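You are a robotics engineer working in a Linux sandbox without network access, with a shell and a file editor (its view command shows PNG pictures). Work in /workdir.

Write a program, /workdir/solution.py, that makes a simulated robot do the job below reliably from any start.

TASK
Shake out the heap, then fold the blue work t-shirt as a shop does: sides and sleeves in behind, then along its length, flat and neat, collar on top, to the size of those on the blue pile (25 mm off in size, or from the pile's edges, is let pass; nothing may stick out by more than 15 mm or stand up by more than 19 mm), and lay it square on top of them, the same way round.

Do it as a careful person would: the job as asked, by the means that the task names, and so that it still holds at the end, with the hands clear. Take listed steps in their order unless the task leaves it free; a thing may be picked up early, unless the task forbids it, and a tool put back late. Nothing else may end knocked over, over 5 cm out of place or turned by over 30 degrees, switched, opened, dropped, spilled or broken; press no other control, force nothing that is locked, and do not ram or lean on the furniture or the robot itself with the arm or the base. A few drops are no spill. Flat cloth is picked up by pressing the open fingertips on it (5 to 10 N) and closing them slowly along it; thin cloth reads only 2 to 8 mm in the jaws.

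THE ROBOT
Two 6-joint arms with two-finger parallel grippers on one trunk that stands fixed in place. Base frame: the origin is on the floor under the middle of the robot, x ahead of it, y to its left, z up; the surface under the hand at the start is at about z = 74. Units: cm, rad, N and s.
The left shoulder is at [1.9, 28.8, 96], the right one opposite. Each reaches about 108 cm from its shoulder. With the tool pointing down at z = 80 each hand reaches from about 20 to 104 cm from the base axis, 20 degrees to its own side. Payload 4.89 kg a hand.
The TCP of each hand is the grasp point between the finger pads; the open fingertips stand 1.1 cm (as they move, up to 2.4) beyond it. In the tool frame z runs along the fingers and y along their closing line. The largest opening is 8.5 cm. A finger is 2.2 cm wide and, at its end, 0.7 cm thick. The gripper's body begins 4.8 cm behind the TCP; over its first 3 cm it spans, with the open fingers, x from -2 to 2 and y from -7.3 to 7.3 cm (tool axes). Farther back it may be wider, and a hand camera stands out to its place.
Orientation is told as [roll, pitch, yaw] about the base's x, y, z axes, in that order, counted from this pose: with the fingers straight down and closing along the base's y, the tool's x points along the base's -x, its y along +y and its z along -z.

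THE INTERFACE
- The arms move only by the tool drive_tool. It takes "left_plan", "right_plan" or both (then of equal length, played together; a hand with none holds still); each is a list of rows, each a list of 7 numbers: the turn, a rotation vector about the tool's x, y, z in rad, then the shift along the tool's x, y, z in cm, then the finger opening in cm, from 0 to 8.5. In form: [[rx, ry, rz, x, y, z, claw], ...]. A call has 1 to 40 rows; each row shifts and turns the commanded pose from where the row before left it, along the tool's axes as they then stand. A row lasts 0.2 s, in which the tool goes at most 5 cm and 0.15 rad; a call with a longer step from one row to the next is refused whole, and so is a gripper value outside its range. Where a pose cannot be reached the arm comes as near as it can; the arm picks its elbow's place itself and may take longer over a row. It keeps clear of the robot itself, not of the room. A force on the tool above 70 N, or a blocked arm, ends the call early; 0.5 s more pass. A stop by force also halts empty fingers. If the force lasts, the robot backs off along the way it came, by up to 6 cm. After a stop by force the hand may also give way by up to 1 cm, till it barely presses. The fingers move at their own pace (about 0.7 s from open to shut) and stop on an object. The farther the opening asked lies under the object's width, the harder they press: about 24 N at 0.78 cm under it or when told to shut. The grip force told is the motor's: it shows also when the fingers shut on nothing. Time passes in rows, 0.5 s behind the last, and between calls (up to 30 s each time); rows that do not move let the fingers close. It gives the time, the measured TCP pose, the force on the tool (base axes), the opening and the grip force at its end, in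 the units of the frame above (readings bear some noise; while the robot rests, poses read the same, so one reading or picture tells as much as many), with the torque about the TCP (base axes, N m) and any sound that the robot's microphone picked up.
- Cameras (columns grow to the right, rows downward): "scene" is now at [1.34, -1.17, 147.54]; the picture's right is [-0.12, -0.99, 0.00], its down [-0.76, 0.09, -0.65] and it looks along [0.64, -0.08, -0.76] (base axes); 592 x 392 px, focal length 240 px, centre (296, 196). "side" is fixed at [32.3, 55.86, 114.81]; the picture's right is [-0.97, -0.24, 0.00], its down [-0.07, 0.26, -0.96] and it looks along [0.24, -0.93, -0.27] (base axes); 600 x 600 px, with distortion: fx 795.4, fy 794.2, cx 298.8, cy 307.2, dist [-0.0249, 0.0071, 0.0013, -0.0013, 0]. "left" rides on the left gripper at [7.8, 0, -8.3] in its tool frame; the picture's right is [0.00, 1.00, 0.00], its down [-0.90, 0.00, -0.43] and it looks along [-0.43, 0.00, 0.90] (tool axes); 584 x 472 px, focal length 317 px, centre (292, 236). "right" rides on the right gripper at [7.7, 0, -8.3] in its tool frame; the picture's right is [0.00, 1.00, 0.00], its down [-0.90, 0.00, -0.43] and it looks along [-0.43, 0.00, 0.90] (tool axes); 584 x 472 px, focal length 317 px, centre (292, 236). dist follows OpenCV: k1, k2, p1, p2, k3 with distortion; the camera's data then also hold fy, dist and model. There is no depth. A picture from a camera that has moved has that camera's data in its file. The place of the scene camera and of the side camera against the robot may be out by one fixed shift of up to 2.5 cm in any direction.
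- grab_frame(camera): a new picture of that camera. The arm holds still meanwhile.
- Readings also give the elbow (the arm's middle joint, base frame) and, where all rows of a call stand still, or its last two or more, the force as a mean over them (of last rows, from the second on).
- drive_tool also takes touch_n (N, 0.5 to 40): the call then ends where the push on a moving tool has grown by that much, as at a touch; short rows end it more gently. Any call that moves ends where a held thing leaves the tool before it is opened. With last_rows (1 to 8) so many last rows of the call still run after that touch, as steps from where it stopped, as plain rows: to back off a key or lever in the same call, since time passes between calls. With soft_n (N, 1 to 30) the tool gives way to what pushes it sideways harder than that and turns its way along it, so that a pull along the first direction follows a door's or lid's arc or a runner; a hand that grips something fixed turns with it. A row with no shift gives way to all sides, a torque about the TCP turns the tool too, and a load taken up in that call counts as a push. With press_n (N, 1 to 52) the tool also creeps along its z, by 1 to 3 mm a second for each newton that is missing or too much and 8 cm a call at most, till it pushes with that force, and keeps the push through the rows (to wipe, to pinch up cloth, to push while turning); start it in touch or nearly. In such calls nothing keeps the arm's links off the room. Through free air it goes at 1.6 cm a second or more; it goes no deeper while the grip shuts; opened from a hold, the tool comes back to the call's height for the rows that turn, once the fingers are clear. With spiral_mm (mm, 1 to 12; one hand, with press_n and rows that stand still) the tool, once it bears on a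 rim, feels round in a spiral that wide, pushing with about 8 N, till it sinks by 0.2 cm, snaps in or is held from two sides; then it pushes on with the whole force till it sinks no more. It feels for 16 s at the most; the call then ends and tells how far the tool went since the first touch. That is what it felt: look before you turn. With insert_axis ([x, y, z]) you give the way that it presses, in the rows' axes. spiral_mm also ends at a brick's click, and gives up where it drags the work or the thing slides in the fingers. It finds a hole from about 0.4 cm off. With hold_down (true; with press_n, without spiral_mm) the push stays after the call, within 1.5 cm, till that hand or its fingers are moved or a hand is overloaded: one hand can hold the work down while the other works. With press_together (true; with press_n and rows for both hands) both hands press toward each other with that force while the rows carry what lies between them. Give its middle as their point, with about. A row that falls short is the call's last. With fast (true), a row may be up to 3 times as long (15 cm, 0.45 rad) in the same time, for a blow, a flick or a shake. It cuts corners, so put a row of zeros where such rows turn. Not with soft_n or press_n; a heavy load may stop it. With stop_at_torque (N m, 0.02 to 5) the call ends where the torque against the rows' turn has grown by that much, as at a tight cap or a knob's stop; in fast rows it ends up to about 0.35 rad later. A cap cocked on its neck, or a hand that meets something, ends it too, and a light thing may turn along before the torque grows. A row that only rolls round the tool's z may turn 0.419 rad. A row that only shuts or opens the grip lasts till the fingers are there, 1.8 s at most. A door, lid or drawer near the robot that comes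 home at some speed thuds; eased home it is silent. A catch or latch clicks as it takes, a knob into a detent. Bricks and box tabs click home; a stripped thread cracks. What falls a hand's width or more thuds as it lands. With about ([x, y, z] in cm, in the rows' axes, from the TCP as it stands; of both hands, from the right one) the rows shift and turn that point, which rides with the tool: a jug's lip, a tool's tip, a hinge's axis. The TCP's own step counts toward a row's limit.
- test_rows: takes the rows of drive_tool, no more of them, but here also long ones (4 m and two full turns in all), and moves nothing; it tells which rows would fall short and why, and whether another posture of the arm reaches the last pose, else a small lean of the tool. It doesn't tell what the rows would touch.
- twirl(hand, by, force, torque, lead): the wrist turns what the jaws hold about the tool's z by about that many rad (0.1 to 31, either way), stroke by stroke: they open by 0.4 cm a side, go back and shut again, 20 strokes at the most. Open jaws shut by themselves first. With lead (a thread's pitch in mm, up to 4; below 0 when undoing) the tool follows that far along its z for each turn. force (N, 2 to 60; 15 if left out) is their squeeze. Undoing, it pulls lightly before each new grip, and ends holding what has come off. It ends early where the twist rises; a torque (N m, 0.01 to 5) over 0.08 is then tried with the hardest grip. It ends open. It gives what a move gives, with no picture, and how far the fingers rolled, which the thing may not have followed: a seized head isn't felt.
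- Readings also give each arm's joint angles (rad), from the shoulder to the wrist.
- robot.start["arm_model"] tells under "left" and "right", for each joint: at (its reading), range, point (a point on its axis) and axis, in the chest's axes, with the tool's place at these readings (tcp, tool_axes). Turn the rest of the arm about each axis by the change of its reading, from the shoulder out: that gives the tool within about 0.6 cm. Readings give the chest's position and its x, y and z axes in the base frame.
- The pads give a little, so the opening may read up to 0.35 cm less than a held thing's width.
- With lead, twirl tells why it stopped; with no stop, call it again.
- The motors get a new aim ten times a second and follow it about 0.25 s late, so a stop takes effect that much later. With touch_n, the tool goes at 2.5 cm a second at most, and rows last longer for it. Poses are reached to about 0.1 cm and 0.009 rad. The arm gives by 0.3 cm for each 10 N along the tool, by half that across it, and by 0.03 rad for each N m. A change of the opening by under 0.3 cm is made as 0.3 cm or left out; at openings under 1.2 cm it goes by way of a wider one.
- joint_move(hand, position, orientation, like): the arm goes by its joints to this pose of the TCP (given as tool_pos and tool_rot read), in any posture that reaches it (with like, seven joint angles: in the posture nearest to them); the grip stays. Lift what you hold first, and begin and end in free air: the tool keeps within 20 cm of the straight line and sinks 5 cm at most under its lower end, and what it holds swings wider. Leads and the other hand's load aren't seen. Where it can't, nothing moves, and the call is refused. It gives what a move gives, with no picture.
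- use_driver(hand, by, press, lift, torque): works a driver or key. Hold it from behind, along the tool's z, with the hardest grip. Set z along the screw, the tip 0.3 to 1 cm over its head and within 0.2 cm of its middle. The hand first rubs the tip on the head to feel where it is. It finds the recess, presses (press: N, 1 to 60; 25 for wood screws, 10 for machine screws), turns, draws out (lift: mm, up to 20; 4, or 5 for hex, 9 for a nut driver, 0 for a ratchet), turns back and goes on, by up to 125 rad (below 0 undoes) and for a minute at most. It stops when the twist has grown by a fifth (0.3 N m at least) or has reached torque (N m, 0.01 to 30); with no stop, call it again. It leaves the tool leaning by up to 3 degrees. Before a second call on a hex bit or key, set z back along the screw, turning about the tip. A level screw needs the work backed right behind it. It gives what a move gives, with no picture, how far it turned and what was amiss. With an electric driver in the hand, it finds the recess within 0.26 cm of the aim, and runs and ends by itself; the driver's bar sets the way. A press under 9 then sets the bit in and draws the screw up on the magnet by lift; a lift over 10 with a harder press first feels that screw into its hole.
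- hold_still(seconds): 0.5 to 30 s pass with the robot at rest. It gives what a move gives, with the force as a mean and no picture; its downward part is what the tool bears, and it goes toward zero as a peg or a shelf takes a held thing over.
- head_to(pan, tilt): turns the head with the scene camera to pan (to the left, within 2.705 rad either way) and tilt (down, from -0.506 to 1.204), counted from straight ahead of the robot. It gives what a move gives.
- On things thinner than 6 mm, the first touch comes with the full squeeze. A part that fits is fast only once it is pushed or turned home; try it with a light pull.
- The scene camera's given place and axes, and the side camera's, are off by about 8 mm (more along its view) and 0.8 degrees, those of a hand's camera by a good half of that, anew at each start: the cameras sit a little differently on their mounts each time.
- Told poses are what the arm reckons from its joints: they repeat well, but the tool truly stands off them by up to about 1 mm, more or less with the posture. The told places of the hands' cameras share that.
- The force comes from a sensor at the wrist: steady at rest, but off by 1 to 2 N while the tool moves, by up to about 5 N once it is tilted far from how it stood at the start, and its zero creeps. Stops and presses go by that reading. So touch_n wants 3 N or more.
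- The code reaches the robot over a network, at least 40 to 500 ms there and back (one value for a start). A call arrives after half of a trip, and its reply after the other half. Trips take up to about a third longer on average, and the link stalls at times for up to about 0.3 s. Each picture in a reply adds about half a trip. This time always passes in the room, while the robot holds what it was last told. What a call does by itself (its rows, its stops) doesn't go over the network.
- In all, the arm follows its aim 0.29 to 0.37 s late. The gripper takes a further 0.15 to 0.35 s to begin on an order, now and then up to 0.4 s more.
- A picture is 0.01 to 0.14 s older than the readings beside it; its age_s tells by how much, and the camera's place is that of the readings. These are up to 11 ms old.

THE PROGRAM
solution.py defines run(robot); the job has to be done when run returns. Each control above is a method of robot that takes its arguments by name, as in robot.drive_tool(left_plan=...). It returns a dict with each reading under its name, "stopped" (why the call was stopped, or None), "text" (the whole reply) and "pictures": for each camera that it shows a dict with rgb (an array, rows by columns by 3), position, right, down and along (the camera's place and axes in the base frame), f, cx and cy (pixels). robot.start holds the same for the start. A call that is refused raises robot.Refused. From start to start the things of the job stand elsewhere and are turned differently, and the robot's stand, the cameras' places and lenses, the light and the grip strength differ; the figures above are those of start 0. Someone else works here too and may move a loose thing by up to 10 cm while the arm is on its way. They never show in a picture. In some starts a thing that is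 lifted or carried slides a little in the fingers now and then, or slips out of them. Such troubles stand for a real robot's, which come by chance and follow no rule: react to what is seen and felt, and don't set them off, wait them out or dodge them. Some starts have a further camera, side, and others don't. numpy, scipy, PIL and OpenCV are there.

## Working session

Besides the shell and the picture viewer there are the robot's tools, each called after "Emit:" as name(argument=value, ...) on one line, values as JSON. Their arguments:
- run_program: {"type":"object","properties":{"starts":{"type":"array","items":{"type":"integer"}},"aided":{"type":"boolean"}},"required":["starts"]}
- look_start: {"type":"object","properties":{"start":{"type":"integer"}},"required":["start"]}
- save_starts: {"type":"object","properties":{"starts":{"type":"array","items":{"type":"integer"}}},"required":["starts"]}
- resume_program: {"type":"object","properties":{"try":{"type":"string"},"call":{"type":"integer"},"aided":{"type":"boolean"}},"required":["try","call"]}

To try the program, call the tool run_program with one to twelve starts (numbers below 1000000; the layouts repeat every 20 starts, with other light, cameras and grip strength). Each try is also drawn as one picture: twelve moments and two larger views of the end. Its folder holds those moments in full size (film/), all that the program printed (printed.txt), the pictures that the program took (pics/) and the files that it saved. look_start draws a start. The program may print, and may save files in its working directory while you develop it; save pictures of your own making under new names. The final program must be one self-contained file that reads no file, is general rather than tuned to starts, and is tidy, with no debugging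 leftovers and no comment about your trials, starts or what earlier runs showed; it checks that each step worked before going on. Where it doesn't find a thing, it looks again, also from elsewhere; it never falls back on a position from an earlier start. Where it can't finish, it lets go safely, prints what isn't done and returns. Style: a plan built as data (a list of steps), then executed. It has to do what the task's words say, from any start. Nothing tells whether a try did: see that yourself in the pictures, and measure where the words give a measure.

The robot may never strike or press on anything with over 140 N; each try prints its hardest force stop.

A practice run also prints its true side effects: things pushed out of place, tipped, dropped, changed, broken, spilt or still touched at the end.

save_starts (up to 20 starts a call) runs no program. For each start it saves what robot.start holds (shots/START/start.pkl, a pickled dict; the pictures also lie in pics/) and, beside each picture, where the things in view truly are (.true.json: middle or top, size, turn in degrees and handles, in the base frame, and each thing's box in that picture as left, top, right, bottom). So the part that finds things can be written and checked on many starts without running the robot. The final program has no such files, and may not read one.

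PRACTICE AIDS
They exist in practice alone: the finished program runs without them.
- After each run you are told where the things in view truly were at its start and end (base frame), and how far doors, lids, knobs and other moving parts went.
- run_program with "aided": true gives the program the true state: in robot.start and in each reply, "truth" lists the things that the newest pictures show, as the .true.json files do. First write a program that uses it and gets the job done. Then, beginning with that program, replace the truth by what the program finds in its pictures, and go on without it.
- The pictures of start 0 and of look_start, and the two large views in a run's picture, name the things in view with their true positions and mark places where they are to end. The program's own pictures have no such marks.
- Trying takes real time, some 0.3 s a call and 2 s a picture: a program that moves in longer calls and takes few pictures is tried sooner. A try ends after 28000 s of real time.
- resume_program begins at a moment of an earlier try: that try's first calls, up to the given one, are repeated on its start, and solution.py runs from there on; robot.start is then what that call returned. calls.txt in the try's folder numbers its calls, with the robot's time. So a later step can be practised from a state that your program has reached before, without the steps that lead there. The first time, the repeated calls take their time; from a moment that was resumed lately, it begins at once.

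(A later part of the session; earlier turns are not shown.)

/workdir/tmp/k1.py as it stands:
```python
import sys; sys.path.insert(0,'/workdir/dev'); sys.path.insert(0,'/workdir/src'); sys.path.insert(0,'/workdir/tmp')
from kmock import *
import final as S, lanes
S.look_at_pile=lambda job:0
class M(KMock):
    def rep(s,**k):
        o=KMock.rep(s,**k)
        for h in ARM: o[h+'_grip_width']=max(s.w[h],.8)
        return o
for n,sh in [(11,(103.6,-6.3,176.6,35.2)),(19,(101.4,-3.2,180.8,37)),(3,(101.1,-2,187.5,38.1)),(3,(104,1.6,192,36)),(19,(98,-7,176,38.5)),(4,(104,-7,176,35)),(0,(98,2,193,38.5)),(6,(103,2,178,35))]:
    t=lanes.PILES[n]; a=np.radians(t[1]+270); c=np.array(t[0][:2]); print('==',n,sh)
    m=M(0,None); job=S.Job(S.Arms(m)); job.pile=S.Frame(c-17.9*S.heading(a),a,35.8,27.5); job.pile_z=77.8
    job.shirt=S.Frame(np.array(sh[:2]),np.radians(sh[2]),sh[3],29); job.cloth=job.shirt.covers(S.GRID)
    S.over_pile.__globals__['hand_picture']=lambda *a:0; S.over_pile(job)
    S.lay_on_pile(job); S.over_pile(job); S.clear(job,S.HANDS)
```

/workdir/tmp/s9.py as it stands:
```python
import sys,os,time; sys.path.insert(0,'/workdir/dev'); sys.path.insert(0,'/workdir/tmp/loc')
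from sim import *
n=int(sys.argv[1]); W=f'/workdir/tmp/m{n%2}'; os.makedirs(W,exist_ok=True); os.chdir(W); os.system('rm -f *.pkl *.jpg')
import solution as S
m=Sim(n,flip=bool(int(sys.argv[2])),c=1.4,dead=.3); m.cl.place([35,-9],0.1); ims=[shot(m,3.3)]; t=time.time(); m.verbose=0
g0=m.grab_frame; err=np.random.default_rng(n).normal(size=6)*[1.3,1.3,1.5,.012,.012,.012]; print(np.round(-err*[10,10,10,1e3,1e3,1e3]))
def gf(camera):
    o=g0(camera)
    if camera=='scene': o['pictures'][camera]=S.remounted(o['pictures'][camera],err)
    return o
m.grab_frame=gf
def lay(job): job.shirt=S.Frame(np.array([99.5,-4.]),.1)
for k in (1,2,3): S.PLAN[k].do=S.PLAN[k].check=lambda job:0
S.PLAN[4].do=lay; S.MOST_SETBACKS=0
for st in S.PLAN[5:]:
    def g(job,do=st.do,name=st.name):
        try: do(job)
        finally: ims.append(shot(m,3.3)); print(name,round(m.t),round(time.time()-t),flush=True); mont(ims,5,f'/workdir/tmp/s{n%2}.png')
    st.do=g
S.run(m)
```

```bash
cd /workdir; cp solution.py tmp/loc/; (timeout 560 python tmp/s9.py 13 0 > tmp/s9.out 2>&1 &) ; timeout 300 python tmp/k1.py 2>&1 | tail -30; sleep 100; cat tmp/s9.out
```

```text
== 11 (103.6, -6.3, 176.6, 35.2)
call 8 ['<module>'] {'arms': (2, [3.7, 3.0, 4.0])}
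== 19 (101.4, -3.2, 180.8, 37)
== 3 (101.1, -2, 187.5, 38.1)
== 3 (104, 1.6, 192, 36)
== 19 (98, -7, 176, 38.5)
== 4 (104, -7, 176, 35)
call 8 ['<module>'] {'arms': (2, [3.5, 3.0, 4.0])}
== 0 (98, 2, 193, 38.5)
== 6 (103, 2, 178, 35)
[-24.  40. -14.  -1. -16.  -5.]
fold in one side and sleeve 50 29
fold in the other side and sleeve 78 57
fold along the length 99 79
```

```bash
cd /workdir; sleep 45; cat tmp/s9.out; sed -n '/STEP fold_left/,$p' tmp/m1/log.txt | cut -c1-170
```

```text
[-24.  40. -14.  -1. -16.  -5.]
fold in one side and sleeve 50 29
fold in the other side and sleeve 78 57
fold along the length 99 79
call 77 ['move', 'lay_on_pile', 'g', 'g'] {'arms': (3, [3.6, 6.0, 7.0])}
lay the shirt on the pile 135 128
STEP fold_left F(34.6,-9.2,5.9deg,68.7x0.0)
#33 t=27.0 dt=1.9 n=6 r=0 |[38.0,46.0,132.0] w=4.0 F=[0,0,0] |[38.0,-38.0,132.0] w=4.0 F=[0,0,0] 
  scene mount [-23.6,40.0,-12.7,0.2,-15.2,-8.4]
  pinch (right) (([50.2,24.8],0.1))
#35 t=29.9 dt=2.9 n=11 r=2 |[38.0,46.0,132.0] w=4.0 F=[0,0,0] |[50.2,24.8,77.0] w=3.5 F=[0,0,0] 
#36 t=34.9 dt=5.0 n=8 r=2 |[38.0,46.0,132.0] w=4.0 F=[0,0,0] |[50.2,24.8,76.6] w=0.33 F=[0,0,0] 
#37 t=37.2 dt=2.3 n=8 r=4 |[75.7,29.3,96.0] w=4.0 F=[0,0,0] |[51.4,14.0,84.8] w=0.33 F=[0,0,0] 
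  pinch (left) (([98.8,19.8],0.1))
#38 t=39.1 dt=1.9 n=6 r=3 |[98.8,19.8,77.2] w=3.5 F=[0,0,0] |[51.4,14.0,84.8] w=0.33 F=[0,0,0] 
#39 t=44.1 dt=5.0 n=8 r=2 |[98.9,19.8,76.5] w=0.33 F=[0,0,0] |[51.4,14.0,84.8] w=0.33 F=[0,0,0] 
#40 t=46.8 dt=2.7 n=10 r=5 |[99.4,3.4,77.8] w=0.33 F=[0,0,0] |[54.0,-12.0,78.7] w=0.33 F=[0,0,0] 
  crease 1 [12.2,12.6] (12.3,12.1,12.0,12.3,12.2,12.5,12.5,12.5,12.7,12.8,12.7,12.6,12.5,12.7,12.3) other (23.5,23.5,23.4,23.6,23.5)
#42 t=50.1 dt=3.3 n=13 r=3 |[38.0,46.0,132.0] w=4.0 F=[0,0,0] |[38.0,-38.0,132.0] w=4.0 F=[0,0,0] 
#43 t=52.0 dt=1.9 n=6 r=0 |[58.3,-8.8,116.0] w=8.5 F=[0,0,0] |[38.0,-38.0,132.0] w=4.0 F=[0,0,0] 
#45 t=53.1 dt=1.1 n=2 r=0 |[62.8,-9.0,120.1] w=8.5 F=[0,0,0] |[38.0,-38.0,132.0] w=4.0 F=[0,0,0] 
  edges F(34.6,-9.2,5.9deg,68.7x0.0) ((12.5,21.5),(12.3,27.9),(12.2,33.8),(12.3,29.9),(12.6,23.7),(13.0,23.6),(13.3,23.6),(12.8,23.7),(12.7,23.5))
STEP fold_right F(34.6,-9.2,5.9deg,68.7x0.0)
#47 t=55.0 dt=1.9 n=6 r=0 |[38.0,46.0,132.0] w=4.0 F=[0,0,0] |[38.0,-38.0,132.0] w=4.0 F=[0,0,0] 
  scene mount [-24.8,39.4,-8.2,-1.1,-14.4,-9.0]
  pinch (left) (([56.8,-38.9],0.1))
#49 t=58.1 dt=3.1 n=12 r=2 |[56.6,-38.8,77.2] w=3.5 F=[0,0,0] |[38.0,-38.0,132.0] w=4.0 F=[0,0,0] 
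#50 t=63.1 dt=5.0 n=8 r=2 |[56.7,-38.8,76.4] w=0.33 F=[0,0,0] |[38.0,-38.0,132.0] w=4.0 F=[0,0,0] 
#51 t=65.6 dt=2.5 n=9 r=6 |[55.7,-28.4,84.5] w=0.33 F=[0,0,0] |[82.5,-38.4,96.0] w=4.0 F=[0,0,0] 
  pinch (right) (([103.1,-24.2],0.1))
#52 t=67.5 dt=1.9 n=6 r=4 |[55.7,-28.4,84.5] w=0.33 F=[0,0,0] |[102.8,-24.2,77.2] w=3.5 F=[0,0,0] 
#53 t=72.5 dt=5.0 n=8 r=3 |[55.7,-28.4,84.5] w=0.33 F=[0,0,0] |[102.9,-24.2,76.3] w=0.33 F=[0,0,0] 
#54 t=75.2 dt=2.7 n=10 r=6 |[53.1,-2.7,78.7] w=0.33 F=[0,0,0] |[100.3,-8.1,77.9] w=0.33 F=[0,0,0] 
  crease 1 [12.3,13.2] (12.6,12.2,12.2,12.3,12.4,12.4,12.5,12.6,12.9,13.3,13.3,13.0,12.9,12.6,12.8) other (23.6,23.7,23.6,23.6,23.7)
  crease -1 [12.2,12.5] (12.3,12.1,12.2,12.1,12.0,12.2,12.3,12.4,12.5,12.5,12.4,12.4,12.6,12.5,11.9) other (12.7,12.5,12.6,12.7,12.7)
#56 t=78.5 dt=3.3 n=13 r=3 |[38.0,46.0,132.0] w=4.0 F=[0,0,0] |[38.0,-38.0,132.0] w=4.0 F=[0,0,0] 
#57 t=80.4 dt=1.9 n=6 r=0 |[58.3,-8.8,116.0] w=8.5 F=[0,0,0] |[38.0,-38.0,132.0] w=4.0 F=[0,0,0] 
#59 t=81.5 dt=1.1 n=2 r=0 |[62.8,-9.0,120.1] w=8.5 F=[0,0,0] |[38.0,-38.0,132.0] w=4.0 F=[0,0,0] 
  neck (F(35.0,-9.0,5.9deg,0.0x0.0),0.2)
  collar (F(35.0,-9.1,5.9deg,68.2x25.6),0.2) ((12.5,12.7),(12.1,12.4),(12.1,12.5),(12.3,12.4),(12.3,12.6),(12.5,12.7),(13.0,12.8),(13.2,12.8),(12.8,12.8),(12.5,12.8),(12.
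STEP fold_length F(35.0,-9.1,5.9deg,68.2x25.6)
#61 t=85.8 dt=4.3 n=18 r=2 |[39.2,4.4,77.4] w=4.0 F=[0,0,0] |[41.9,-21.5,77.5] w=4.0 F=[0,0,0] 
#62 t=89.8 dt=4.0 n=9 r=2 |[39.4,2.0,77.4] w=0.66 F=[0,0,0] |[41.6,-19.2,77.5] w=0.66 F=[0,0,0] 
#63 t=95.7 dt=5.9 n=26 r=14 |[98.1,9.3,78.6] w=0.66 F=[0,0,0] |[100.2,-14.0,78.6] w=0.66 F=[0,0,0] 
#64 t=99.4 dt=3.7 n=15 r=4 |[38.0,46.0,132.0] w=4.0 F=[0,0,0] |[38.0,-38.0,132.0] w=4.0 F=[0,0,0] 
#65 t=101.3 dt=1.9 n=6 r=0 |[58.3,-8.8,116.0] w=8.5 F=[0,0,0] |[38.0,-38.0,132.0] w=4.0 F=[0,0,0] 
#67 t=102.4 dt=1.1 n=2 r=0 |[62.8,-9.0,120.2] w=8.5 F=[0,0,0] |[38.0,-38.0,132.0] w=4.0 F=[0,0,0] 
  neck (F(103.3,-2.4,185.9deg,0.0x0.0),0.22)
  collar (F(103.2,-2.0,185.9deg,39.9x26.1),0.22) ((12.7,12.6),(13.0,12.9),(13.1,13.1),(13.1,13.0),(13.0,12.9),(12.8,13.0))
STEP lay_on_pile F(103.2,-2.0,185.9deg,39.9x26.1)
#69 t=104.1 dt=1.7 n=5 r=0 |[61.9,44.7,115.2] w=8.5 F=[0,0,0] |[38.0,-38.0,132.0] w=4.0 F=[0,0,0] 
#71 t=105.2 dt=1.1 n=2 r=0 |[66.5,44.7,118.2] w=8.5 F=[0,0,0] |[38.0,-38.0,132.0] w=4.0 F=[0,0,0] 
  neck (F(76.5,47.2,187.5deg,0.0x0.0),0.23)
  collar (F(76.5,47.1,187.5deg,36.9x27.4),0.23) ((13.6,13.7),(13.6,13.7),(13.7,13.6),(13.7,13.6),(13.9,13.5))
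  pile F(76.5,47.1,187.5deg,36.9x27.4) 77.78
#73 t=106.5 dt=1.3 n=3 r=0 |[38.0,46.0,132.0] w=4.0 F=[0,0,0] |[38.0,-38.0,132.0] w=4.0 F=[0,0,0] 
  pinch (right) (([64.3,3.0],-1.47))
#74 t=109.0 dt=2.5 n=9 r=2 |[38.0,46.0,132.0] w=4.0 F=[0,0,0] |[64.3,3.0,77.5] w=5.0 F=[0,0,0] 
#75 t=114.0 dt=5.0 n=8 r=3 |[38.0,46.0,132.0] w=4.0 F=[0,0,0] |[64.3,3.0,76.6] w=1.32 F=[0,0,0] 
#76 t=117.3 dt=3.3 n=13 r=9 |[84.0,8.7,77.6] w=5.0 F=[0,0,0] |[64.3,3.0,76.6] w=1.32 F=[0,0,0] 
#77 t=121.3 dt=4.0 n=9 r=4 |[84.3,6.4,77.6] w=1.32 F=[0,0,0] |[64.3,3.0,76.6] w=1.32 F=[0,0,0] 
#78 t=127.0 dt=5.7 n=25 r=15 |[59.6,53.6,82.7] w=1.32 F=[0,0,0] |[39.8,49.3,82.2] w=1.32 F=[0,0,0] 
#79 t=129.9 dt=2.9 n=11 r=7 |[59.3,55.8,95.0] w=3.5 F=[0,0,0] |[45.0,-0.0,110.0] w=3.5 F=[0,0,0] 
#80 t=135.2 dt=5.3 n=23 r=6 |[42.0,51.0,90.2] w=6.0 F=[0,0,0] |[45.0,-0.0,110.0] w=3.5 F=[0,0,0] 
#81 t=136.9 dt=1.7 n=5 r=0 |[61.9,44.7,115.2] w=8.5 F=[0,0,0] |[38.0,-38.0,132.0] w=4.0 F=[0,0,0] 
#83 t=138.0 dt=1.1 n=2 r=0 |[66.5,44.7,118.2] w=8.5 F=[0,0,0] |[38.0,-38.0,132.0] w=4.0 F=[0,0,0] 
  print [15.1,3.2]
CHECK FAILED lay_on_pile the shirt's print does not lie over the pile's
FINAL F(76.5,47.1,187.5deg,36.9x27.4)
#85 t=139.9 dt=1.9 n=6 r=0 |[58.2,38.4,109.5] w=8.5 F=[0,0,0] |[38.0,-38.0,132.0] w=4.0 F=[0,0,0] 
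#87 t=140.8 dt=0.9 n=1 r=0 |[58.2,44.2,109.4] w=8.5 F=[0,0,0] |[38.0,-38.0,132.0] w=4.0 F=[0,0,0] 
#89 t=141.7 dt=0.9 n=1 r=0 |[58.2,49.9,109.7] w=8.5 F=[0,0,0] |[38.0,-38.0,132.0] w=4.0 F=[0,0,0] 
STEREO 90
#91 t=142.8 dt=1.1 n=2 r=0 |[58.2,49.9,109.7] w=4.5 F=[0,0,0] |[38.0,-38.0,132.0] w=4.5 F=[0,0,0] 
#92 t=144.7 dt=1.9 n=6 r=0 |[38.0,46.0,132.0] w=4.0 F=[0,0,0] |[38.0,-38.0,132.0] w=4.0 F=[0,0,0] 
#93 t=146.6 dt=1.9 n=6 r=0 |[58.3,-8.8,116.0] w=8.5 F=[0,0,0] |[38.0,-38.0,132.0] w=4.0 F=[0,0,0] 
#95 t=147.7 dt=1.1 n=2 r=0 |[62.8,-9.0,120.1] w=8.5 F=[0,0,0] |[38.0,-38.0,132.0] w=4.0 F=[0,0,0] 
#97 t=149.2 dt=1.5 n=4 r=0 |[58.4,32.0,116.0] w=8.5 F=[0,0,0] |[38.0,-38.0,132.0] w=4.0 F=[0,0,0] 
#99 t=150.3 dt=1.1 n=2 r=0 |[62.8,32.0,120.1] w=8.5 F=[0,0,0] |[38.0,-38.0,132.0] w=4.0 F=[0,0,0] 
recheck failed fold_length the shirt is not to be seen on the bench
REDO at 1
#101 t=151.8 dt=1.5 n=4 r=0 |[58.3,-8.8,116.0] w=8.5 F=[0,0,0] |[38.0,-38.0,132.0] w=4.0 F=[0,0,0] 
#103 t=152.9 dt=1.1 n=2 r=0 |[62.8,-9.0,120.1] w=8.5 F=[0,0,0] |[38.0,-38.0,132.0] w=4.0 F=[0,0,0] 
#105 t=154.4 dt=1.5 n=4 r=0 |[58.5,32.0,116.0] w=8.5 F=[0,0,0] |[38.0,-38.0,132.0] w=4.0 F=[0,0,0] 
#107 t=155.5 dt=1.1 n=2 r=0 |[62.8,32.0,120.1] w=8.5 F=[0,0,0] |[38.0,-38.0,132.0] w=4.0 F=[0,0,0] 
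  pinch (left) (([44.9,43.0],0))
#109 t=157.6 dt=2.1 n=7 r=2 |[44.9,43.0,81.3] w=5.0 F=[0,0,0] |[38.0,-38.0,132.0] w=4.0 F=[0,0,0] 
#110 t=162.6 dt=5.0 n=8 r=3 |[44.9,43.0,80.4] w=0.66 F=[0,0,0] |[38.0,-38.0,132.0] w=4.0 F=[0,0,0] 
#111 t=167.3 dt=4.7 n=20 r=11 |[44.9,-0.8,157.3] w=0.66 F=[0,0,-1] |[38.0,-38.0,132.0] w=4.0 F=[0,0,0] 
  hangs 35.0
#113 t=171.0 dt=3.7 n=15 r=9 |[58.0,21.0,84.0] w=0.66 F=[0,0,0] |[38.0,-38.0,132.0] w=4.0 F=[0,0,0] 
```

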